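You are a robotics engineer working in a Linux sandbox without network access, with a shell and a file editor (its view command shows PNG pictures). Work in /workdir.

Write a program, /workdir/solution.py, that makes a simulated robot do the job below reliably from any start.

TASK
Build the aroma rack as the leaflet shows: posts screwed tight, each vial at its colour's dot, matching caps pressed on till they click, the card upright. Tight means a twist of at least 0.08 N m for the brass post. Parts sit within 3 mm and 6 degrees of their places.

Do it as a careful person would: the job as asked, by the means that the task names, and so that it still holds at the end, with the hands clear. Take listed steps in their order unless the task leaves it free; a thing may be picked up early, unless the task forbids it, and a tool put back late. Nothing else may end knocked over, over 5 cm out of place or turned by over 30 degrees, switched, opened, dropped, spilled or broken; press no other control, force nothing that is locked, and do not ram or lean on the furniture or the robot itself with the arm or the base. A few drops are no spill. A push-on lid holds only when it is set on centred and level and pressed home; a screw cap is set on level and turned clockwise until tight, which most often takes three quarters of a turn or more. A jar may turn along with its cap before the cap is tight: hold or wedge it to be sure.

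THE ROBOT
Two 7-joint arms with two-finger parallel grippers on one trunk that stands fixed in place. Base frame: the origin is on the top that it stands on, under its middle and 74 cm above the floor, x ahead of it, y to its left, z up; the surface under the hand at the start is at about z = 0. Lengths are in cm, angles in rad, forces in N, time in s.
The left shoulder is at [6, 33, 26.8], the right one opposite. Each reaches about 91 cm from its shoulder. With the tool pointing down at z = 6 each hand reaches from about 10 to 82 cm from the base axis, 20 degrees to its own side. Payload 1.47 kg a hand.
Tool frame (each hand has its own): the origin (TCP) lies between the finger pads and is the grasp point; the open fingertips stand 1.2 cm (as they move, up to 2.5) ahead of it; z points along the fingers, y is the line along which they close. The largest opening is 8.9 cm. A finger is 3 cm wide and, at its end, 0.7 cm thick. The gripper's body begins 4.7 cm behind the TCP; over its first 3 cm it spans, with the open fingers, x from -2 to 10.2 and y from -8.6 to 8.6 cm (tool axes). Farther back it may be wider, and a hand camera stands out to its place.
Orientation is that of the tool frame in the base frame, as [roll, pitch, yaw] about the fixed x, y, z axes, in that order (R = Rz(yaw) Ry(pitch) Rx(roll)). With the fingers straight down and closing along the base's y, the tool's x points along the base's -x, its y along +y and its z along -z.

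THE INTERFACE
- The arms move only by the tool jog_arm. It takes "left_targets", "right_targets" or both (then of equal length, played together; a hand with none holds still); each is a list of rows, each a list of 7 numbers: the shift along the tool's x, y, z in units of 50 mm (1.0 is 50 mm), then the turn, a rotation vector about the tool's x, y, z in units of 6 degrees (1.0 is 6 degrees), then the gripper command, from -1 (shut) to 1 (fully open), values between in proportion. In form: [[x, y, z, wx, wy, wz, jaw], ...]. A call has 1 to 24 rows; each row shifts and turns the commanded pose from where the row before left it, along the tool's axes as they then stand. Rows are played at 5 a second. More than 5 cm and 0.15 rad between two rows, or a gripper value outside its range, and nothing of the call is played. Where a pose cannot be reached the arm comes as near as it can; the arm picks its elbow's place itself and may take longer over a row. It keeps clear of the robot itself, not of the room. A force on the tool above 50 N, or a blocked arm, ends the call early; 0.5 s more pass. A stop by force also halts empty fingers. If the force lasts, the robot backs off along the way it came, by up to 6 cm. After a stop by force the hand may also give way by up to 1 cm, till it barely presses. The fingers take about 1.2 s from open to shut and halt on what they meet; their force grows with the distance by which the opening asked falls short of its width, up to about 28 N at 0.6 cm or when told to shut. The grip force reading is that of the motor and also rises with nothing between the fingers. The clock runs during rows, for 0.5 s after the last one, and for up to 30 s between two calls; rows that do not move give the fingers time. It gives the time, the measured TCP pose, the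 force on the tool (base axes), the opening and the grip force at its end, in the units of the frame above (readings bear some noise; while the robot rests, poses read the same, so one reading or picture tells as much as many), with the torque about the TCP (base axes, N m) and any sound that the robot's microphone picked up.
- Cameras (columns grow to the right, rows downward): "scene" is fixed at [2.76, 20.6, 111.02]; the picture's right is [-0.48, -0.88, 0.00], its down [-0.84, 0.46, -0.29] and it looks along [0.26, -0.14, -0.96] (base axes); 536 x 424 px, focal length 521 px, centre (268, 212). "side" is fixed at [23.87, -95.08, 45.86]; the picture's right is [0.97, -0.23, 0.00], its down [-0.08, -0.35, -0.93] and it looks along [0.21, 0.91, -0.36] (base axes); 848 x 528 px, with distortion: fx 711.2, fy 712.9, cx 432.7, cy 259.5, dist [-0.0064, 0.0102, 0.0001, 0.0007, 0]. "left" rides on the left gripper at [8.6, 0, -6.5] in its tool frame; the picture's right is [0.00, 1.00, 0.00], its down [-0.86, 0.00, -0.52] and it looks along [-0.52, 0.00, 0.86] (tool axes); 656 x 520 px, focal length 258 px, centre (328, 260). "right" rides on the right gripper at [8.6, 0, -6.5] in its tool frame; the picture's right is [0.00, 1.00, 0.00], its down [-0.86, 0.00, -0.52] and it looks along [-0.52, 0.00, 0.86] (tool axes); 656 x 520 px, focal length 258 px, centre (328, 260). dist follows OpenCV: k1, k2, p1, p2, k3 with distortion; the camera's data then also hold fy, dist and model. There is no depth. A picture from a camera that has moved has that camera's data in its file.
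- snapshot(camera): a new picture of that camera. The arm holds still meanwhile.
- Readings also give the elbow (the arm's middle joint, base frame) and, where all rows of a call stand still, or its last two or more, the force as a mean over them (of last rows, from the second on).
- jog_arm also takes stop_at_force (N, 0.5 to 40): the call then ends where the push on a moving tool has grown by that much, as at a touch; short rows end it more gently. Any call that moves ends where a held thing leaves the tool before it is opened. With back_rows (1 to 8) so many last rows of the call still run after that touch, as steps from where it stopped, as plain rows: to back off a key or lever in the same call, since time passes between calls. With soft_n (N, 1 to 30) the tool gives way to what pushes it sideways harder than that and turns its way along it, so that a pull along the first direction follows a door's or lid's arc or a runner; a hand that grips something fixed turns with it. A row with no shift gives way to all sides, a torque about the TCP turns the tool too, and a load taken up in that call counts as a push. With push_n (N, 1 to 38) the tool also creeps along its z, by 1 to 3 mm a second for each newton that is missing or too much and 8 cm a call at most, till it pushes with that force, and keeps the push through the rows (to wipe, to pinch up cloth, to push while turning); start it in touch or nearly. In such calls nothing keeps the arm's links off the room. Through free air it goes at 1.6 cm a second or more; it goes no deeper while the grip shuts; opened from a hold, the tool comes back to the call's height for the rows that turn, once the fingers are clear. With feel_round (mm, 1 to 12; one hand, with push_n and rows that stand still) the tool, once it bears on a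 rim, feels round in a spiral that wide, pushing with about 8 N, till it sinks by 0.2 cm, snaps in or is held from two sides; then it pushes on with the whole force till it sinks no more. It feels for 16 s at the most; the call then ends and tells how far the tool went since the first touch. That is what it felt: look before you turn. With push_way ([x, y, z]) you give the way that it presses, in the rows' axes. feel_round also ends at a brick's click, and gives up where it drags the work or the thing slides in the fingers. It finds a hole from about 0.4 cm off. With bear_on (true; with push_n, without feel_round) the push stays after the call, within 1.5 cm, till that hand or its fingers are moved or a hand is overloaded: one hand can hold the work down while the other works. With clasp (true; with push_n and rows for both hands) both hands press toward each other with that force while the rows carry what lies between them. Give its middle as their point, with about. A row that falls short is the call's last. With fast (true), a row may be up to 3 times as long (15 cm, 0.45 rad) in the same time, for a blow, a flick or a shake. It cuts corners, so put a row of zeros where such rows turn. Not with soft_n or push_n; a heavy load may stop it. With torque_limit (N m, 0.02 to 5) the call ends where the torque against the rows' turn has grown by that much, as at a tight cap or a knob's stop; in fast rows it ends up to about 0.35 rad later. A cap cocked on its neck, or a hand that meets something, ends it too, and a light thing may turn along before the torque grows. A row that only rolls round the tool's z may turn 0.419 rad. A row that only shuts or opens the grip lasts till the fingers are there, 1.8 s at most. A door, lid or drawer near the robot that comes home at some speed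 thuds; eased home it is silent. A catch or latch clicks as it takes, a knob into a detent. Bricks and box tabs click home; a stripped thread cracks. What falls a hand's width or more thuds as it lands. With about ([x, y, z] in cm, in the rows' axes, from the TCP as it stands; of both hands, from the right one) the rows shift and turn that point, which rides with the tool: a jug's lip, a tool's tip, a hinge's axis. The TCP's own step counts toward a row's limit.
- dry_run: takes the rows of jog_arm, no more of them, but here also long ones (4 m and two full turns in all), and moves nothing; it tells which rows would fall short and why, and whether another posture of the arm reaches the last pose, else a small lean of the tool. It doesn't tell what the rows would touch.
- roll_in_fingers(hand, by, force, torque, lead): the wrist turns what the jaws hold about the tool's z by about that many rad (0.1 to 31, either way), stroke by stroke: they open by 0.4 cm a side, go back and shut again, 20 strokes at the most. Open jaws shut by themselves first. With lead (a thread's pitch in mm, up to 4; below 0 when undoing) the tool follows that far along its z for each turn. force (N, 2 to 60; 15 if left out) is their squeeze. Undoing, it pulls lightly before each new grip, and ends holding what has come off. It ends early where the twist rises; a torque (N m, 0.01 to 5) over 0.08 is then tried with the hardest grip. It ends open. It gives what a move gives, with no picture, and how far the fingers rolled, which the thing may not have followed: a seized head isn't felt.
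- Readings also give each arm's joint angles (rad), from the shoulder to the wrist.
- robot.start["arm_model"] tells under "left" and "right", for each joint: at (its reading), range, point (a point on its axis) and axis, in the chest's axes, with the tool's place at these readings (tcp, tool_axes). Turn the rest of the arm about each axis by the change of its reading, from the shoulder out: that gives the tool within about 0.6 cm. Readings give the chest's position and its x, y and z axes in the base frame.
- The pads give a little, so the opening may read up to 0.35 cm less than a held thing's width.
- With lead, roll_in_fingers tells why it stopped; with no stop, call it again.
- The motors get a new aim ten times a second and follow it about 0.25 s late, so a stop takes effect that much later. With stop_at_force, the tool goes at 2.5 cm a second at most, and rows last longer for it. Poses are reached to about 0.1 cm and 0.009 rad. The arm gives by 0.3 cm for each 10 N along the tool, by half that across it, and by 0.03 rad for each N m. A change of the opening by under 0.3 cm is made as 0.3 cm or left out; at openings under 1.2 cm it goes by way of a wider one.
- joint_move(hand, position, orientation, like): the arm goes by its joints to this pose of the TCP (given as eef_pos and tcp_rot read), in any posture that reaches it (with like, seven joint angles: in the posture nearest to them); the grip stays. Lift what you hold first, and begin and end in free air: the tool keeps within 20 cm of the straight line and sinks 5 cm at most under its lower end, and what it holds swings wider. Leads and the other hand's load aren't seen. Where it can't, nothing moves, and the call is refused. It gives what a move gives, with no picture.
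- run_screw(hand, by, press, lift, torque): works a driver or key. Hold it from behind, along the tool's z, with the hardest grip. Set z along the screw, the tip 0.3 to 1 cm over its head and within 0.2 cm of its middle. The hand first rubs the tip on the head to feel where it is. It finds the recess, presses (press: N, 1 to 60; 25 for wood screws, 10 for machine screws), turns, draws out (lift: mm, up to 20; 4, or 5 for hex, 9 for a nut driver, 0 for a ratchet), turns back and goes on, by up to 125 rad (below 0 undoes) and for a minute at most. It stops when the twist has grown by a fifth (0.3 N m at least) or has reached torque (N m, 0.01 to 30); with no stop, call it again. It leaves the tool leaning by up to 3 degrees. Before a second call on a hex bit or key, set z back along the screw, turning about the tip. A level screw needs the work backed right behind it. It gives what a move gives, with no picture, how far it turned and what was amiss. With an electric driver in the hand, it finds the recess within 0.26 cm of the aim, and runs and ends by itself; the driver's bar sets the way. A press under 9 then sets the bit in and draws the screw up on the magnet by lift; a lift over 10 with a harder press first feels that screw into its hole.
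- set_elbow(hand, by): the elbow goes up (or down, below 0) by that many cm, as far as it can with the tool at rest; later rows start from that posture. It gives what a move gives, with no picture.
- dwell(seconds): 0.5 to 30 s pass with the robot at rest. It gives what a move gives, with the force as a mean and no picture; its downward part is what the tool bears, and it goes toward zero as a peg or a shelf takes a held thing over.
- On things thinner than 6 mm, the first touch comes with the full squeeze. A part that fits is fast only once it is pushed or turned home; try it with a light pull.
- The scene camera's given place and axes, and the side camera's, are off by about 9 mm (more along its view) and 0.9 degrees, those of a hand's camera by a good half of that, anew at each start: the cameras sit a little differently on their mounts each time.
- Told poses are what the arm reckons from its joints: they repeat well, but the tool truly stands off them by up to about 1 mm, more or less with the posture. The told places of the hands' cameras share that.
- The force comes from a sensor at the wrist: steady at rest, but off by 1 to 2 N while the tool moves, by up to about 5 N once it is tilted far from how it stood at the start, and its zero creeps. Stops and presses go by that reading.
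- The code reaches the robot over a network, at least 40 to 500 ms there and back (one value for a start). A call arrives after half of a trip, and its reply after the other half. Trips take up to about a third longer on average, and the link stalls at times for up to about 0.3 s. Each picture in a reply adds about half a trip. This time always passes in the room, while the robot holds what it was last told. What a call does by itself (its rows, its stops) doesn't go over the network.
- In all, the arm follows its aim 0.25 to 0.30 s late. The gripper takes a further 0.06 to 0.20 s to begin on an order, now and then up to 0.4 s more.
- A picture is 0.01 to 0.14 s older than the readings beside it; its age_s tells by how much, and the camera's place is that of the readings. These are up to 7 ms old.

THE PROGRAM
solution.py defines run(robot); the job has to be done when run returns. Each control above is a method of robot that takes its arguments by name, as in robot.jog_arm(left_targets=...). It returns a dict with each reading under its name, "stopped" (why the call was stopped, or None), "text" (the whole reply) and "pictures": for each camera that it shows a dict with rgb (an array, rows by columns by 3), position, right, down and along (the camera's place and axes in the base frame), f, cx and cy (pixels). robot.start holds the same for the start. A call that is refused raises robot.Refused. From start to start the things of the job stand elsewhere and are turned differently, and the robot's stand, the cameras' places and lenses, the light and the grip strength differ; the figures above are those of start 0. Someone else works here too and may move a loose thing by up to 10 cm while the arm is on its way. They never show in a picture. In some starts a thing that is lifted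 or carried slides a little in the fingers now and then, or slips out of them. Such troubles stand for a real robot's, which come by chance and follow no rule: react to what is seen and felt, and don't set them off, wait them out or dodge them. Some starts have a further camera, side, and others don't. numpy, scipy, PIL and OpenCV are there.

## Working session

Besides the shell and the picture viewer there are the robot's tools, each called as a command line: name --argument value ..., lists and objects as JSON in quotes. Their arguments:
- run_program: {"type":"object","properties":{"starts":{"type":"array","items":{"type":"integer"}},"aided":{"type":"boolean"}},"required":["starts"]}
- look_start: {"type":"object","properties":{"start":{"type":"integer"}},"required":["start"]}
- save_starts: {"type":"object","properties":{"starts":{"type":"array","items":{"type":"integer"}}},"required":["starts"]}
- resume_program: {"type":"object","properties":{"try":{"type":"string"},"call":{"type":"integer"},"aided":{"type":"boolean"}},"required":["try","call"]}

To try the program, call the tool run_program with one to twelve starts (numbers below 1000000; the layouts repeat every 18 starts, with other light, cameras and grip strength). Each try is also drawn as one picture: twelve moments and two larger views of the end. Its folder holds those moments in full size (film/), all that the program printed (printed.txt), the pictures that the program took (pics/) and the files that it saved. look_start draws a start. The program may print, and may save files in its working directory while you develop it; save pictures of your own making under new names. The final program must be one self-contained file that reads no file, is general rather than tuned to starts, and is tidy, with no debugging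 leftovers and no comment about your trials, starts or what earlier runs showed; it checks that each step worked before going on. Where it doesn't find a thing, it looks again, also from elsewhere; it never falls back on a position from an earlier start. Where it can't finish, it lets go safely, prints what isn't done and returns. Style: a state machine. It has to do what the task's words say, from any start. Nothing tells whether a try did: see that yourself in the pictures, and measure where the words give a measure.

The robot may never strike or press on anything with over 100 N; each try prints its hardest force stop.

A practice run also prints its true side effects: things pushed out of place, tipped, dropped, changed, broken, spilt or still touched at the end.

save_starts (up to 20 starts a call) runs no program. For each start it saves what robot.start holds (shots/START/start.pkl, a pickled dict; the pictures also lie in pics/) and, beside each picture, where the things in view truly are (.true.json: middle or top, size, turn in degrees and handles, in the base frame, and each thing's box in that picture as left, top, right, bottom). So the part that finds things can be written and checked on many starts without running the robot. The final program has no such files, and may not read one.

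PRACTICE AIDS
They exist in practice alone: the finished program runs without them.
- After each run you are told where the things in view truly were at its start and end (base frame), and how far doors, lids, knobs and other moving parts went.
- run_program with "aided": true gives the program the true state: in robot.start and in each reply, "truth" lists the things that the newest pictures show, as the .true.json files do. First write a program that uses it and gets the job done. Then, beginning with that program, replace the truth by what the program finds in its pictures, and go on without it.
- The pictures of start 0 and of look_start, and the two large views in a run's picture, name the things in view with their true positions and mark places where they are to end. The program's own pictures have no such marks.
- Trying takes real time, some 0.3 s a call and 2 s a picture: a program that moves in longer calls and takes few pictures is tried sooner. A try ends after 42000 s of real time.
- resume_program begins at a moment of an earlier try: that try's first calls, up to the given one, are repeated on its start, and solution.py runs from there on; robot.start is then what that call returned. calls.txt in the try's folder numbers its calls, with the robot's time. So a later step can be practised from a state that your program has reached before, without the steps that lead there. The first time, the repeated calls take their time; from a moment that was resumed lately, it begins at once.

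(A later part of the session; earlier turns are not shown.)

```bash
cd /workdir; ls; ls src dev; wc -l src/*; cat src/a_head.py src/b_arm.py src/c_world.py
```

```text
data
dev
pics
runs
shots
solution.py
src
start0
v
dev:
__pycache__
build.sh
ds.py
geo.py
lib.py
mk.py
p2.py
p3.py
p4.py
probe.py
t1.py
t10.py
t11.py
t12.py
t13.py
t2.py
t3.py
t4.py
t5.py
t6.py
t7.py
t8.py
t9.py
viz.py

src:
a_head.py
b_arm.py
c_world.py
d_plan.py
e_body.py
f_see.py
g_find.py
  112 src/a_head.py
  126 src/b_arm.py
  186 src/c_world.py
  154 src/d_plan.py
  131 src/e_body.py
  221 src/f_see.py
  237 src/g_find.py
 1167 total
"""Builds the aroma rack: base, posts, rail, vials, caps and card, in the leaflet's order.

Lengths are in cm, angles in rad, forces in N.  A pose is a 4 x 4 matrix in the base frame.
"""
import itertools
import math

import cv2
import numpy as np
from scipy.optimize import linear_sum_assignment
from scipy.spatial.transform import Rotation

HANDS = ("left", "right")
OTHER = {"left": "right", "right": "left"}
EX, EY, EZ = np.eye(3)
DEG = math.pi / 180


# ---------------------------------------------------------------------------------------------
# Geometry
# ---------------------------------------------------------------------------------------------

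def turn(vector):
    return Rotation.from_rotvec(vector).as_matrix()


def turn_vector(matrix):
    return Rotation.from_matrix(matrix).as_rotvec()


def pose(position=(0, 0, 0), rotation=None):
    result = np.eye(4)
    result[:3, 3] = position
    if rotation is not None:
        result[:3, :3] = rotation
    return result


def flat_pose(x, y, z, yaw=0.0):
    return pose((x, y, z), turn(EZ * yaw))


def inverse(frame):
    return pose(-frame[:3, :3].T @ frame[:3, 3], frame[:3, :3].T)


def apply(frame, points):
    return np.asarray(points, float) @ frame[:3, :3].T + frame[:3, 3]


def shifted(frame, shift):
    result = np.array(frame)
    result[..., :3, 3] += shift
    return result


def twist(step):
    """The pose of a small step given as shift and rotation vector."""
    return pose(step[:3], turn(step[3:]))


def unit(vector):
    vector = np.asarray(vector, float)
    return vector / np.maximum(np.linalg.norm(vector, axis=-1, keepdims=True), 1e-9)


def length(vector):
    return float(np.linalg.norm(vector))


def wrap(angle):
    return (angle + math.pi) % (2 * math.pi) - math.pi


def heading(vector):
    return math.atan2(vector[1], vector[0])


def level(angle):
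    return np.array([math.cos(angle), math.sin(angle), 0.0])


def angle_between(a, b):
    return math.acos(np.clip(unit(a) @ unit(b), -1, 1))


def align(a, b):
    """The shortest rotation that takes direction a to direction b."""
    axis = np.cross(a, b)
    if length(axis) < 1e-9:
        axis = np.cross(a, EX if abs(unit(a)[0]) < 0.9 else EY)
    return turn(unit(axis) * angle_between(a, b))


def axis_pose(position, axis):
    return pose(position, align(EZ, axis))


def tool_down(yaw, pitch=0.0, roll=0.0):
    """Fingers down, camera toward yaw; pitch > 0 lowers the camera, roll leans over a finger."""
    return turn(EZ * yaw) @ np.diag([1.0, -1.0, -1.0]) @ turn(-EY * pitch) @ turn(EX * roll)


def gap(a, b):
    """Distance and angle between two poses."""
    return length(a[:3, 3] - b[:3, 3]), length(turn_vector(a[:3, :3].T @ b[:3, :3]))


def between(a, b, share):
    step = turn_vector(a[:3, :3].T @ b[:3, :3]) * share
    return pose(a[:3, 3] + (b[:3, 3] - a[:3, 3]) * share, a[:3, :3] @ turn(step))


# ---------------------------------------------------------------------------------------------
# The robot's body: kinematics and covering spheres
# ---------------------------------------------------------------------------------------------

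OPEN = 8.9
# Spheres of the right arm's links with all joints at zero, from its foot: link, x, y, z, radius.
# The left arm is its mirror image.
LINK_SPHERES = np.array([
    (1, 0, 0.5, 20, 4.9), (1, 0, 1.0, 26.8, 5.4), (2, 0, 5.0, 26.8, 5.2),
    (2, 0, 9.3, 26.3, 5.2), (2, 0, 9.3, 32.5, 4.8), (2, 0, 9.0, 38.5, 5.0), (2, 0, 4.5, 38.5, 4.9),
    (2, 0, 0, 39, 4.9), (2, 0, 0, 45, 4.7), (3, 1.5, -0.5, 50.5, 4.8), (3, 5.25, 0, 56.1, 5.0),
    (4, 5.25, -4.5, 56.1, 4.8), (4, 5.25, -9, 56.1, 4.8), (4, 1.5, -9, 61, 4.5),
    (4, -2.5, -8.5, 66, 4.6), (4, -2.5, -4.5, 66.5, 4.5), (4, -2.5, 0, 67, 4.6),
    (4, -2.5, 0, 72.5, 4.3), (5, -2.5, -0.5, 77.5, 4.4), (5, -2.5, -5, 81.5, 3.6),
    (5, -2.5, -8.5, 85.5, 3.4), (5, -2.5, -8.5, 90.3, 4.2), (6, -2.5, -4, 90.3, 4.2),
    (6, -2.5, 0.5, 90.3, 4.3), (6, -6.5, 0, 89.5, 4.2), (6, -10.1, 0, 88.5, 4.4),
    (6, -10.1, 0, 94, 4.2), (6, -10.1, 0, 97.5, 4.2)], float)
FOOT_RADIUS, COLUMN_RADIUS = 6.4, 4.9


def reach_of_tips(opening):
    """How far the fingertips stand ahead of the TCP: they swing on 5.5 cm links."""
    return math.sqrt(5.5 ** 2 - (opening / 2 - 0.89) ** 2) - 3.01


def hand_spheres(opening):
    """Spheres (x, y, z, radius) that cover gripper and camera in the tool frame."""
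    tip, pad = reach_of_tips(opening), opening / 2
    finger = [(x, pad + 0.32, tip - back, 0.33) for x in np.linspace(-1.2, 1.2, 5)
              for back in (0.33, 0.8, 1.3)]
    finger += [(x, pad + y, tip - 0.05, 0.05) for x in (-1.45, 1.45) for y in (0.05, 0.6)]
    finger += [(x, pad + 1.1, tip - 1.65, 0.15) for x in (-1.4, -0.5, 0.5, 1.4)]
    finger += [(x, pad + 0.62, tip - back, 0.65) for x in (-0.95, 0, 0.95) for back in (2.1, 3, 3.9)]
    finger += [(0, pad + 1.3, tip - 5.2, 1.4), (0, pad + 2.9, tip - 6.3, 1.2),
               (0, pad + 3.9, tip - 7.2, 1.1)]
    spheres = finger + [(x, -y, z, r) for x, y, z, r in finger]
    spheres += [(x, y, -6.1, 1.5) for x in (-1.2, 1.2) for y in (-3.7, -1.25, 1.25, 3.7)]
    spheres += [(0, y, z, 3.7) for y in (-1.7, 1.7) for z in (-9.5, -13)]
    spheres += [(8.8, y, -6.9, 1.9) for y in (-0.6, 0.6)] + [(6.6, 0, -8.4, 1.0), (4.6, 0, -9.8, 1.0)]
    return np.array(spheres)


class Arm:
    """Kinematics of one arm; every method takes a batch of postures or poses."""

    def __init__(self, model, chest):
        self.zero = np.array(model["at"], float)
        self.low, self.high = np.array(model["range"], float).T
        self.point = np.array(model["point"], float) + chest
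        self.axis = unit(model["axis"])
        axes = Rotation.from_matrix(np.array(model["tool_axes"], float).T).as_matrix()
        self.tcp = pose(np.array(model["tcp"], float) + chest, axes)
        self.cross = np.array([np.cross(axis, -np.eye(3)) for axis in self.axis])
        links = self.links(np.zeros((1, 7)))[0]
        self.point = np.array([apply(f, p) for f, p in zip(links, self.point)])
        self.axis = np.array([f[:3, :3] @ a for f, a in zip(links, self.axis)])
        self.cross = np.array([np.cross(axis, -np.eye(3)) for axis in self.axis])
        self.tcp, self.zero = links[7] @ self.tcp, np.zeros(7)
        self.foot = self.point[0] * (1, 1, 0)
        self.sense = float(np.sign(self.axis[0, 2]))
        self.link_of = LINK_SPHERES[:, 0].astype(int)
        self.centres = LINK_SPHERES[:, 1:4] * (1, self.sense, 1) + self.foot

    def links(self, postures):
        """How each link has moved from the zero posture, the fixed foot first."""
        angles = (np.asarray(postures, float) - self.zero)[..., None, None]
        turns = np.eye(3) + np.sin(angles) * self.cross + (1 - np.cos(angles)) * (self.cross @ self.cross)
        steps = np.zeros(turns.shape[:2] + (4, 4))
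        steps[..., :3, :3], steps[..., 3, 3] = turns, 1
        steps[..., :3, 3] = self.point - (turns @ self.point[:, :, None])[..., 0]
        frames = [np.broadcast_to(np.eye(4), steps[:, 0].shape)]
        for joint in range(7):
            frames.append(frames[-1] @ steps[:, joint])
        return np.stack(frames, 1)

    def tool(self, postures):
        return self.links(postures)[:, 7] @ self.tcp

    def spheres(self, postures):
        """The links' spheres (x, y, z, radius) in the base frame."""
        frames = self.links(postures)[:, self.link_of]
        centres = (frames[..., :3, :3] @ self.centres[:, :, None])[..., 0] + frames[..., :3, 3]
        radii = np.broadcast_to(LINK_SPHERES[:, 4:], centres.shape[:2] + (1,))
        return np.concatenate([centres, radii], -1)

    def guess(self, targets):
        """Elbow-up postures that point the arm at the targets with the wrist rolled to suit."""
        wrists = targets[:, :3, 3] - 22 * targets[:, :3, 2] - self.foot
        bearing = np.arctan2(wrists[:, 1], wrists[:, 0])
        postures = np.tile([0, -0.2, 0, 2.2, 0, 1.1, 0], (len(targets), 1))
        postures[:, 0] = bearing * self.sense
        upright = self.tool(postures)
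        step = np.swapaxes(upright[:, :3, :3], 1, 2) @ targets[:, :3, :3]
        roll = np.arctan2(step[:, 1, 0] - step[:, 0, 1], step[:, 0, 0] + step[:, 1, 1])
        postures[:, 6] = roll * np.sign(self.axis[6] @ self.tcp[:3, 2])
        return np.clip(postures, self.low + 0.1, self.high - 0.1)

    def solve(self, targets, seeds, rounds=30, margin=0.06, settle=0.0):
        """Damped least squares from the seeds; gives the postures and which of them arrived."""
        postures = np.array(np.broadcast_to(seeds, (len(targets), 7)), float)
        low, high = self.low + margin, self.high - margin
        for count in range(rounds + 1):
            frames = self.links(postures)
            tools = frames[:, 7] @ self.tcp
            spin = Rotation.from_matrix(targets[:, :3, :3] @ np.swapaxes(tools[:, :3, :3], 1, 2))
            error = np.hstack([(targets[:, :3, 3] - tools[:, :3, 3]) / 30, spin.as_rotvec()])
            size = np.linalg.norm(error, axis=1)
            if count == rounds or (size.max() < 2e-4 and not settle):
                return postures, size < 3e-3
            axes = (frames[:, :7, :3, :3] @ self.axis[:, :, None])[..., 0]
            points = (frames[:, :7, :3, :3] @ self.point[:, :, None])[..., 0] + frames[:, :7, :3, 3]
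            levers = np.cross(axes, tools[:, None, :3, 3] - points) / 30
            jacobian = np.concatenate([levers, axes], -1)
            push = (jacobian @ error[:, :, None])[..., 0]
            jacobian *= ~(((postures <= low) & (push < 0)) | ((postures >= high) & (push > 0)))[..., None]
            normal = np.swapaxes(jacobian, 1, 2) @ jacobian
            normal += (1e-4 + 0.05 * size ** 2)[:, None, None] * np.eye(6)
            drift = np.zeros_like(postures)
            if count < rounds - 5:
                drift[:, 2] = -settle * postures[:, 2]
            error -= (drift[:, None] @ jacobian)[:, 0]
            step = drift + (jacobian @ np.linalg.solve(normal, error[:, :, None]))[..., 0]
            step /= np.maximum(1, np.abs(step).max(1, keepdims=True) / 0.5)
            postures = np.clip(postures + step, low, high)


# ---------------------------------------------------------------------------------------------
# The kit, the work board and the room
# ---------------------------------------------------------------------------------------------
# A part's frame has its origin in the middle of its foot and z up; x runs along the base (toward
# the card slot), the rail and the card.

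BOARD = np.array([32.0, 80.0, 0.9])
BOARD_TOP = BOARD[2]
BOARD_CUPS = [(-2.5, 25), (-5.5, 32), (4.5, 25), (-12.5, 32), (1.5, 32)]
BOARD_RINGS = [(-10.4, 25), (-10.4, -25)]
BOARD_CARD_STAND = (9.5, -28)
CUP_RADIUS, CUP_HEIGHT, RING_RADIUS, RING_HEIGHT = 1.72, 2.2, 1.33, 1.0
CARD_STAND = np.array([1.5, 6.0, 1.2])

BASE = np.array([38.0, 7.8, 2.2])
RAIL = np.array([28.0, 4.0, 0.9])
CARD = np.array([7.0, 0.3, 9.0])
HOLES = 4.4 * np.arange(-2, 3)
HOLE_RADIUS, PIN_HOLE_RADIUS, PIN_HOLE_X = 1.275, 0.42, 12.6
ROW_X, ROW_Y, DOT_Y, DOT_Z = -4.0, 0.3, -2.81, 2.265
DOT_RADIUS, DOT_RIM_RADIUS, POCKET_DEPTH = 0.65, 0.87, 1.4
STUD_RADIUS, STUD_HEIGHT = 0.3, 1.0
SLOT_X, HOLDER, SLOT = 14.38, np.array([7.96, 1.18, 1.18]), np.array([7.3, 0.34])
POST_RADIUS, POST_SHOULDER, PIN_RADIUS, PIN_TOP, POST_LENGTH = 0.79, 4.2, 0.385, 5.2, 5.6
VIAL_RADIUS, BAND, STOPPER_RADIUS, STOPPER, VIAL_LENGTH = 1.21, (6.28, 8.48), 0.96, (8.65, 9.6), 9.7
CAP_RADIUS, CAP_RIM, CAP_HEIGHT = 1.33, 1.74, 1.85
HEIGHTS = {"base": BASE[2], "rail": RAIL[2], "card": CARD[2], "post": POST_LENGTH, "vial": VIAL_LENGTH,
           "cap": CAP_HEIGHT}
COLOURS = ("red", "yellow", "green", "purple", "black")


class Solid:
    """A box, or a cylinder about its z, given by its middle's pose and its half sizes."""

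    def __init__(self, frame, half, is_round=False):
        self.frame, self.half, self.is_round = frame, np.array(half, float), is_round
        self.extent = np.abs(frame[:3, :3]) @ self.half

    def moved(self, frame):
        return Solid(frame @ self.frame, self.half, self.is_round)

    def distance(self, points):
        local = (points - self.frame[:3, 3]) @ self.frame[:3, :3]
        if self.is_round:
            beyond = np.stack([np.hypot(local[..., 0], local[..., 1]), np.abs(local[..., 2])], -1)
            beyond -= self.half[1:]
        else:
            beyond = np.abs(local) - self.half
        return np.linalg.norm(np.maximum(beyond, 0), axis=-1) + np.minimum(beyond.max(-1), 0)

    def hides(self, points, eye, slack=0.04):
        """Which of the points lie behind the solid as seen from the eye."""
        start = (points - self.frame[:3, 3]) @ self.frame[:3, :3]
        way = (eye - self.frame[:3, 3]) @ self.frame[:3, :3] - start + 1e-9
        half = self.half - slack
        a, b = (-half - start) / way, (half - start) / way
        enter, leave = np.minimum(a, b), np.maximum(a, b)
        if self.is_round:
            square = (way[:, :2] ** 2).sum(1)
            nearest = -(start * way)[:, :2].sum(1) / square
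            chord = (half[0] ** 2 - (start[:, :2] ** 2).sum(1)) / square + nearest ** 2
            chord = np.sign(chord) * np.sqrt(np.abs(chord))
            enter[:, 0], leave[:, 0] = nearest - chord, nearest + chord
        return np.maximum(enter.max(1), 0) < np.minimum(leave.min(1), 1)


def box(size, x=0.0, y=0.0, z=0.0):
    return Solid(pose((x, y, z + size[2] / 2)), np.array(size) / 2)


def cylinder(radius, height, x=0.0, y=0.0, z=0.0):
    return Solid(pose((x, y, z + height / 2)), (radius, radius, height / 2), True)


def clearance(solids, spheres, limit=6.0):
    """The least gap between the solids and each set of spheres, at most the limit."""
    points, radii = spheres[..., :3].reshape(-1, 3), spheres[..., 3].ravel()
    gaps = np.full(len(points), limit)
    pad = radii + limit
    low, high = points.min(0) - pad.max(), points.max(0) + pad.max()
    for solid in solids:
        middle = solid.frame[:3, 3]
        if (middle + solid.extent < low).any() or (middle - solid.extent > high).any():
            continue
        near = np.flatnonzero(points[:, 2] - pad < middle[2] + solid.extent[2])
        for axis in (1, 0):
            near = near[np.abs(points[near, axis] - middle[axis]) < pad[near] + solid.extent[axis]]
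        gaps[near] = np.minimum(gaps[near], solid.distance(points[near]) - radii[near])
    return gaps.reshape(spheres.shape[:-1]).min(-1)


def place_spheres(frames, spheres):
    """The spheres as they stand in each of the frames."""
    centres = np.swapaxes(frames[..., :3, :3] @ spheres[:, :3].T, -1, -2) + frames[..., None, :3, 3]
    return np.concatenate([centres, np.broadcast_to(spheres[:, 3:], centres.shape[:-1] + (1,))], -1)


def sphere_grid(xs, ys, zs, radius):
    return np.array([point + (radius,) for point in itertools.product(xs, ys, zs)], float)


SHAPES = {
    "base": [box(BASE), box(HOLDER, SLOT_X, ROW_Y, BASE[2])] + [
        cylinder(STUD_RADIUS, STUD_HEIGHT, ROW_X + x, ROW_Y, BASE[2]) for x in (-PIN_HOLE_X, PIN_HOLE_X)],
    "rail": [box(RAIL)],
    "card": [box(CARD)],
    "post": [cylinder(POST_RADIUS, POST_SHOULDER), cylinder(PIN_RADIUS, POST_LENGTH)],
    "vial": [cylinder(VIAL_RADIUS, BAND[1]), cylinder(STOPPER_RADIUS, STOPPER[1])],
    "cap": [cylinder(CAP_RADIUS, CAP_RIM)]}
COVERS = {
    "base": sphere_grid(np.linspace(-18.5, 18.5, 32), (-3.4, 0, 3.4), (0.6, 1.6), 0.6),
    "rail": sphere_grid(np.linspace(-13.6, 13.6, 30), (-1.55, 1.55), (0.45,), 0.45),
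    "card": sphere_grid(np.linspace(-3.3, 3.3, 7), (0,), np.linspace(0.2, 8.8, 6), 0.2),
    "post": sphere_grid((0,), (0,), np.linspace(0.8, 4.8, 6), POST_RADIUS),
    "vial": sphere_grid((0,), (0,), np.linspace(1.2, 8.5, 8), VIAL_RADIUS),
    "cap": np.array([tuple(0.45 * level(a))[:2] + (0.92, 0.92) for a in np.arange(6) * 60 * DEG])}
MAST = [cylinder(5.2, 5.5), cylinder(4.2, 10), box((20, 6.4, 3.8), -2.5, 0, 9.4),
        Solid(axis_pose((-8.4, 0, 40), (-13.8, 0, 56)), (2.5, 2.5, 30), True),
        box((24, 22, 40), -12, 0, 68)]


class Part:
    """One part of the kit; pose is None while its place is unknown."""

    def __init__(self, kind, colour=None, number=None):
        self.kind, self.colour, self.pose = kind, colour, None
        self.name = " ".join(str(word) for word in (colour, kind, number) if word)
        self.seat = None
        self.done = False

    def solids(self):
        return [] if self.pose is None else [solid.moved(self.pose) for solid in SHAPES[self.kind]]


class World:
    """What is known about the places of the parts, the board and the room around it."""

    def __init__(self):
        self.board, self.least_y, self.frame = None, -13.0, list(MAST)
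        self.base, self.rail, self.card = Part("base"), Part("rail"), Part("card")
        self.posts = [Part("post", number=number) for number in (1, 2)]
        self.vials = [Part("vial", colour) for colour in COLOURS]
        self.caps = [Part("cap", colour) for colour in COLOURS]
        self.parts = [self.base, *self.posts, self.rail, *self.vials, *self.caps, self.card]
        self.dots = None

    def set_base(self, frame):
        """Places the base and every part that is seated on it."""
        self.base.pose = frame
        for part in self.parts:
            if part.seat is not None:
                part.pose = frame @ part.seat

    def on_board(self, points, inset=0.0):
        local = apply(inverse(self.board), points)
        return (np.abs(local[..., :2]) < BOARD[:2] / 2 - inset).all(-1)

    def floor(self, points):
        """The height of what bears a thing at these places: the board or the table."""
        return np.where(self.on_board(points), BOARD_TOP, 0.0)

    def ground(self):
        table = [box((400, 400, 20), z=-20)]
        return table + ([box((44, 100, 12), 32, -3)] if self.board is None else [box(BOARD).moved(self.board)])

    def holders(self):
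        if self.board is None:
            return []
        solids = [cylinder(CUP_RADIUS, CUP_HEIGHT, x, y, BOARD_TOP) for x, y in BOARD_CUPS]
        solids += [cylinder(RING_RADIUS, RING_HEIGHT, x, y, BOARD_TOP) for x, y in BOARD_RINGS]
        solids.append(box(CARD_STAND, *BOARD_CARD_STAND, BOARD_TOP))
        return [solid.moved(self.board) for solid in solids]

    def room(self):
        """Walls, sill and leaflet around the board, or around all its likely places while unseen."""
        slope = turn(EY * math.atan2(14.6, 26.5))
        leaflet = Solid(pose(np.array([24.7, -38.5, 13.25]) + slope @ (4, 0, 0), slope), (4.2, 22, 15.6))
        solids = [box((200, 20, 200), 0, 72), box((20, 300, 200), 49), box((12, 150, 6), 39, -49, 30),
                  leaflet, box((16, 44, 12), 32, -38.5)]
        boards = [flat_pose(29, y, 0) for y in (self.least_y, 9)] if self.board is None else [self.board]
        return [solid.moved(board) for board in boards for solid in solids]

    def things(self, without=()):
        return self.holders() + [s for part in self.parts if part not in without for s in part.solids()]
```

```bash
cd /workdir; cat src/d_plan.py src/e_body.py
```

```text
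# ---------------------------------------------------------------------------------------------
# Planning
# ---------------------------------------------------------------------------------------------

PARKED = np.array([1.6, 0.2, -1.7, 0.7, 0.0, 1.7, 0.0])
SINGULAR = 0.15
POSTURE_STYLES = ((0, 0, 0), (0.9, -0.8, 0), (-0.9, 0.8, 0), (0, 0, 1.3), (0, 0, -1.3))


class Trouble(Exception):
    """A step did not go as planned; the state machine decides what to do about it."""


class Planner:
    """Finds postures and ways that keep an arm, its hand and its load clear of everything."""

    def __init__(self, start, world):
        chest = np.array(start["chest position"], float)
        self.arms = {hand: Arm(start["arm_model"][hand], chest) for hand in HANDS}
        self.world = world
        for arm in self.arms.values():
            x, y, _ = arm.foot
            world.frame += [cylinder(FOOT_RADIUS, 1.3, x, y), cylinder(COLUMN_RADIUS, 20, x, y),
                            box((6, 6.4, 5), x - 6.8, y, 1.2)]
        self.random = np.random.default_rng(0)
        posture, arm = np.array([start["left_joint angles"]], float), self.arms["left"]
        spheres = np.vstack([arm.spheres(posture)[0], place_spheres(arm.tool(posture)[0], hand_spheres(OPEN))])
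        world.least_y = max(world.least_y, (spheres[:, 1] + spheres[:, 3]).max() - 58.9)

    def hand_gaps(self, tools, opening, without=()):
        """The hand's gaps to the ground and to everything else that stands still."""
        spheres = place_spheres(tools, hand_spheres(opening))
        others = np.minimum(clearance(self.world.things(without), spheres, 2.0),
                            clearance(self.world.frame + self.world.room(), spheres, 3.0) - 1.0)
        return clearance(self.world.ground(), spheres, 2.0), others

    def arm_gap(self, hand, postures, opening, other=PARKED):
        """What is left of the margins between the arm and the robot, the room and the things."""
        arm, other_arm = self.arms[hand], self.arms[OTHER[hand]]
        links = arm.spheres(postures)
        gripper = hand_spheres(opening)
        gripper = np.vstack([gripper[gripper[:, 3] > 0.6], (0, 0, 1, 1.8)])
        far = np.concatenate([links[:, arm.link_of >= 5], place_spheres(arm.tool(postures), gripper)], 1)
        moving = np.concatenate([links[:, (arm.link_of > 1) & (arm.link_of < 5)], far], 1)
        opposite = np.vstack([other_arm.spheres(other[None])[0],
                              apply(other_arm.tool(other[None])[0], [(3, 0, -5)]).ravel().tolist() + [10]])

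        def least(a, b):
            apart = np.linalg.norm(a[:, :, None, :3] - b[:, None, :, :3], axis=-1)
            return (apart - a[:, :, None, 3] - b[:, None, :, 3]).min((1, 2))

        return np.min([
            clearance(self.world.room(), moving) - 1.5,
            clearance(self.world.ground() + self.world.things(), links[:, arm.link_of >= 3]) - 1.5,
            clearance(self.world.frame, far) - 1.0, clearance(MAST, moving) - 1.5,
            least(far, links[:, arm.link_of <= 2]) - 1.0, least(moving, opposite[None]) - 1.5], 0)

    def postures(self, hand, ways, opening):
        """Follows each way (a row of tool poses) with the arm: the first posture and its cost."""
        arm = self.arms[hand]
        best, costs = np.zeros((len(ways), 7)), np.full(len(ways), np.inf)
        for style in POSTURE_STYLES:
            todo = np.flatnonzero(costs > 1.0)
            if not len(todo):
                break
            seeds = arm.guess(ways[todo, 0])
            seeds[:, [0, 2, 4]] += style
            first, good = arm.solve(ways[todo, 0], seeds, 24, 0.14, 0.0 if any(style) else 0.3)
            chain = [first]
            for step in range(1, ways.shape[1]):
                posture, arrived = arm.solve(ways[todo, step], chain[-1], 8, 0.03)
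                good &= arrived & (np.abs(posture - chain[-1]).max(1) < 0.6)
                chain.append(posture)
            if not good.any():
                continue
            todo, chain = todo[good], np.stack(chain, 1)[good]
            free = self.arm_gap(hand, chain.reshape(-1, 7), opening).reshape(len(todo), -1).min(1)
            slack = np.minimum(chain - arm.low, arm.high - chain).min(1)
            cost = (3 * np.maximum(0, 0.25 - slack).sum(1) + 2 * np.maximum(0, 0.6 - slack[:, 6])
                    + 0.3 * np.abs(chain[:, 0, 2]) + 0.15 * np.abs(chain[:, 0, 4])
                    + 2 * np.maximum(0, 0.25 - np.abs(chain[:, :, 5]).min(1)) + 0.3 * np.maximum(0, 3 - free))
            cost[free < 0] = np.inf
            better = cost < costs[todo]
            best[todo[better]], costs[todo[better]] = chain[better, 0], cost[better]
        return best, costs

    def travel_gap(self, hand, postures, opening, load, other):
        """What is left of the wider margins that hold while the arm travels."""
        spheres, without = hand_spheres(opening), ()
        if load is not None:
            part, in_hand = load
            spheres, without = np.vstack([spheres, place_spheres(in_hand, COVERS[part.kind])]), (part,)
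        spheres = place_spheres(self.arms[hand].tool(postures), spheres)
        solids = self.world.ground() + self.world.things(without) + self.world.frame + self.world.room()
        return np.minimum(clearance(solids, spheres, 3.0) - 2.5,
                          self.arm_gap(hand, postures, opening, other) - 1.5)

    def is_free(self, hand, a, b, *state):
        """Whether a straight joint move keeps the margins, or loses no more of them than its ends."""
        shares = np.linspace(0, 1, 3 + int(np.abs(b - a).max() / 0.04))
        line = a + shares[:, None] * (b - a)
        rough = self.travel_gap(hand, np.vstack([a, b, line[3::6]]), *state)
        needed = max(min(*rough[:2], 0) - 0.3, -2.4)
        return rough.min() > needed and self.travel_gap(hand, line, *state).min() > needed

    def route(self, hand, start, goal, *state):
        """Postures to pass on straight joint moves from start to goal."""
        arm, nodes, checked = self.arms[hand], [start, goal], {}

        def is_free(leg):
            if leg not in checked:
                checked[leg] = self.is_free(hand, nodes[leg[0]], nodes[leg[1]], *state)
            return checked[leg]

        def span(a, b):
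            return np.abs((nodes[a] - nodes[b]) * (1, 1, 1, 1, 0.7, 0.7, 0.4)).max() + 0.5

        if is_free((0, 1)):
            return self.split(hand, nodes)
        ends = np.array(nodes)
        least = min(self.travel_gap(hand, ends, *state).min(), 0)
        for attempt in range(6):
            if attempt == 0:
                tools = np.array([shifted(tool, shift) for tool in arm.tool(ends) for shift in (
                    6 * EZ, 14 * EZ, 12 * EZ + 10 * EX, 10 * unit(tool[:3, 3] - arm.foot) + 5 * EZ)])
                extra = arm.solve(tools, np.repeat(ends, 4, 0), 10, 0.15)[0]
            else:
                extra = start + self.random.random((16, 1)) * (goal - start)
                extra += self.random.normal(0, 0.1 + 0.15 * attempt, extra.shape)
                extra[::2, 2] = 0.5 - extra[::2, 0]
                extra = np.clip(extra, arm.low + 0.2, arm.high - 0.2)
            good = self.travel_gap(hand, extra, *state) > max(least, -2.0 if attempt == 0 else -0.6) - 0.05
            nodes += list(extra[good & (np.abs(extra[:, [1, 5]]).min(1) > SINGULAR)])
            vias = [via for count in (1, 2) for via in itertools.permutations(range(2, len(nodes)), count)]
            for chain in sorted([(0, *via, 1) for via in vias], key=lambda c: sum(map(span, c, c[1:]))):
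                legs = sorted(zip(chain, chain[1:]), key=min)
                if all(checked.get(leg, True) for leg in legs) and all(map(is_free, legs)):
                    return self.split(hand, [nodes[index] for index in chain])
        raise Trouble(f"the {hand} arm has no free way")

    def split(self, hand, postures):
        """Halves each leg until the tool keeps close to a straight line on it."""
        result = []
        for a, b in zip(postures, postures[1:]):
            shares = np.linspace(0, 1, 13)[:, None]
            places = self.arms[hand].tool(a + shares * (b - a))[:, :3, 3]
            off_line = np.linalg.norm(places - places[0] - shares * (places[-1] - places[0]), axis=1).max()
            sinking = min(places[0, 2], places[-1, 2]) - places[:, 2].min()
            middles = a + shares[[6, 5, 7, 4, 8]] * (b - a)
            middle = middles[np.argmax(np.minimum(np.abs(middles[:, 1]), SINGULAR))]
            result += self.split(hand, [a, middle, b]) if off_line > 16 or sinking > 3.5 else [b]
        return result


# ---------------------------------------------------------------------------------------------
# Moving
# ---------------------------------------------------------------------------------------------

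ROW_SHIFT, ROW_TURN, ROW_TIME, CALL_ROWS = 5.0, 6 * DEG, 0.2, 24


class Body:
    """The robot's controls in terms of poses, with its readings and what each hand holds."""

    def __init__(self, robot, planner):
        self.robot, self.planner = robot, planner
        self.reading = robot.start
        self.aim = {hand: self.tool(hand) for hand in HANDS}
        self.jaw = {hand: OPEN for hand in HANDS}
        self.load = {hand: None for hand in HANDS}
        self.heard = ""

    def tool(self, hand):
        rotation = Rotation.from_euler("xyz", self.reading[hand + "_tcp_rot"]).as_matrix()
        return pose(self.reading[hand + "_eef_pos"], rotation)

    def posture(self, hand):
        return np.array(self.reading[hand + "_joint angles"], float)

    def opening(self, hand):
        return self.reading[hand + "_gripper_width"]

    def force(self, hand):
        return np.array(self.reading.get(hand + "_mean force", self.reading[hand + "_contact_force"]), float)

    def call(self, control, **arguments):
        try:
            self.reading = getattr(self.robot, control)(**arguments)
        except self.robot.Refused as refusal:
            raise Trouble(f"{control} was refused: {refusal}") from None
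        self.heard += self.reading["text"]
        return self.reading

    def rest(self, seconds=0.5):
        self.call("dwell", seconds=seconds)

    def take_aim(self, hand):
        """Takes the measured pose for the commanded one; right for a hand that nothing pushes."""
        self.aim[hand] = self.tool(hand)

    def row(self, hand, start, end):
        step = inverse(start) @ end
        jaw = float(np.clip(2 * self.jaw[hand] / OPEN - 1, -1, 1))
        return [*(step[:3, 3] / ROW_SHIFT).tolist(), *(turn_vector(step[:3, :3]) / ROW_TURN).tolist(), jaw]

    def still_rows(self, hand, count):
        return [self.row(hand, np.eye(4), np.eye(4))] * count

    def move(self, hand, *targets, speed=12.0, settle=1, **options):
        """Straight lines through the targets; tells whether they were all played."""
        poses = [self.aim[hand]]
        for target in targets:
            start = poses[-1]
            distance, angle = gap(start, target)
            count = max(1, math.ceil(distance / (speed * ROW_TIME)), math.ceil(angle / min(0.14, speed / 60)))
            poses += [between(start, target, (step + 1) / count) for step in range(count)]
        rows = [self.row(hand, a, b) for a, b in zip(poses, poses[1:])] + self.still_rows(hand, settle)
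        for first in range(0, len(rows), CALL_ROWS):
            reply = self.call("jog_arm", **{hand + "_targets": rows[first:first + CALL_ROWS]}, **options)
            if reply["stopped"] or "out of reach" in reply["text"]:
                self.take_aim(hand)
                return False
        self.aim[hand] = poses[-1]
        return True

    def go(self, hand, *targets, **options):
        """A move through free air, which has to arrive."""
        if not self.move(hand, *targets, **options):
            raise Trouble(f"the {hand} hand was stopped: {self.reading['stopped'] or 'out of reach'}")
        distance, angle = gap(self.tool(hand), self.aim[hand])
        if distance > 0.25 or angle > 0.02:
            self.take_aim(hand)

    def settle_on(self, hand, target, point=(0, 0, 0), within=0.035):
        """Corrects the tool until a point that rides with it is where the target pose puts it."""
        for _ in range(3):
            error = apply(target, point) - apply(self.tool(hand), point)
            if length(error) < within:
                break
            self.move(hand, shifted(self.aim[hand], error))

    def can_move(self, hand, *targets):
        """Asks the robot whether it would reach these poses, one after the other."""
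        poses = [self.aim[hand], *targets]
        rows = [self.row(hand, a, b) for a, b in zip(poses, poses[1:])]
        return "fall short" not in self.robot.dry_run(**{hand + "_targets": rows})["text"]

    def set_jaw(self, hand, opening):
        self.jaw[hand] = opening
        self.call("jog_arm", **{hand + "_targets": self.still_rows(hand, 2)})
        return self.opening(hand)

    def travel(self, hand, goal, target=None):
        """Brings the arm into the goal posture by joint moves, each checked from where it starts."""
        planner, route = self.planner, []
        state = max(self.opening(hand), 1.0), self.load[hand], self.posture(OTHER[hand])
        for _ in range(12):
            if not route or not planner.is_free(hand, self.posture(hand), route[0], *state):
                route = planner.route(hand, self.posture(hand), goal, *state)
            posture = route.pop(0)
            tool = planner.arms[hand].tool(posture[None])[0] if route or target is None else target
            angles = Rotation.from_matrix(tool[:3, :3]).as_euler("xyz")
            reply = self.call("joint_move", hand=hand, position=tool[:3, 3].tolist(),
                              orientation=angles.tolist(), like=posture.tolist())
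            self.aim[hand] = tool
            if reply["stopped"] or gap(self.tool(hand), tool)[0] > 0.5:
                self.take_aim(hand)
                raise Trouble(f"the {hand} arm was stopped: {reply['stopped']}")
            if not route:
                return
        raise Trouble(f"the {hand} arm does not get into its posture")

    def is_parked(self, hand):
        return self.tool(hand)[2, 3] > 55

    def park(self, hand):
        if not self.is_parked(hand):
            self.travel(hand, PARKED)

    def reach(self, hand, target, posture):
        """Parks the other arm and brings the tool to the target in the given posture."""
        self.park(OTHER[hand])
        self.travel(hand, posture, target)
```

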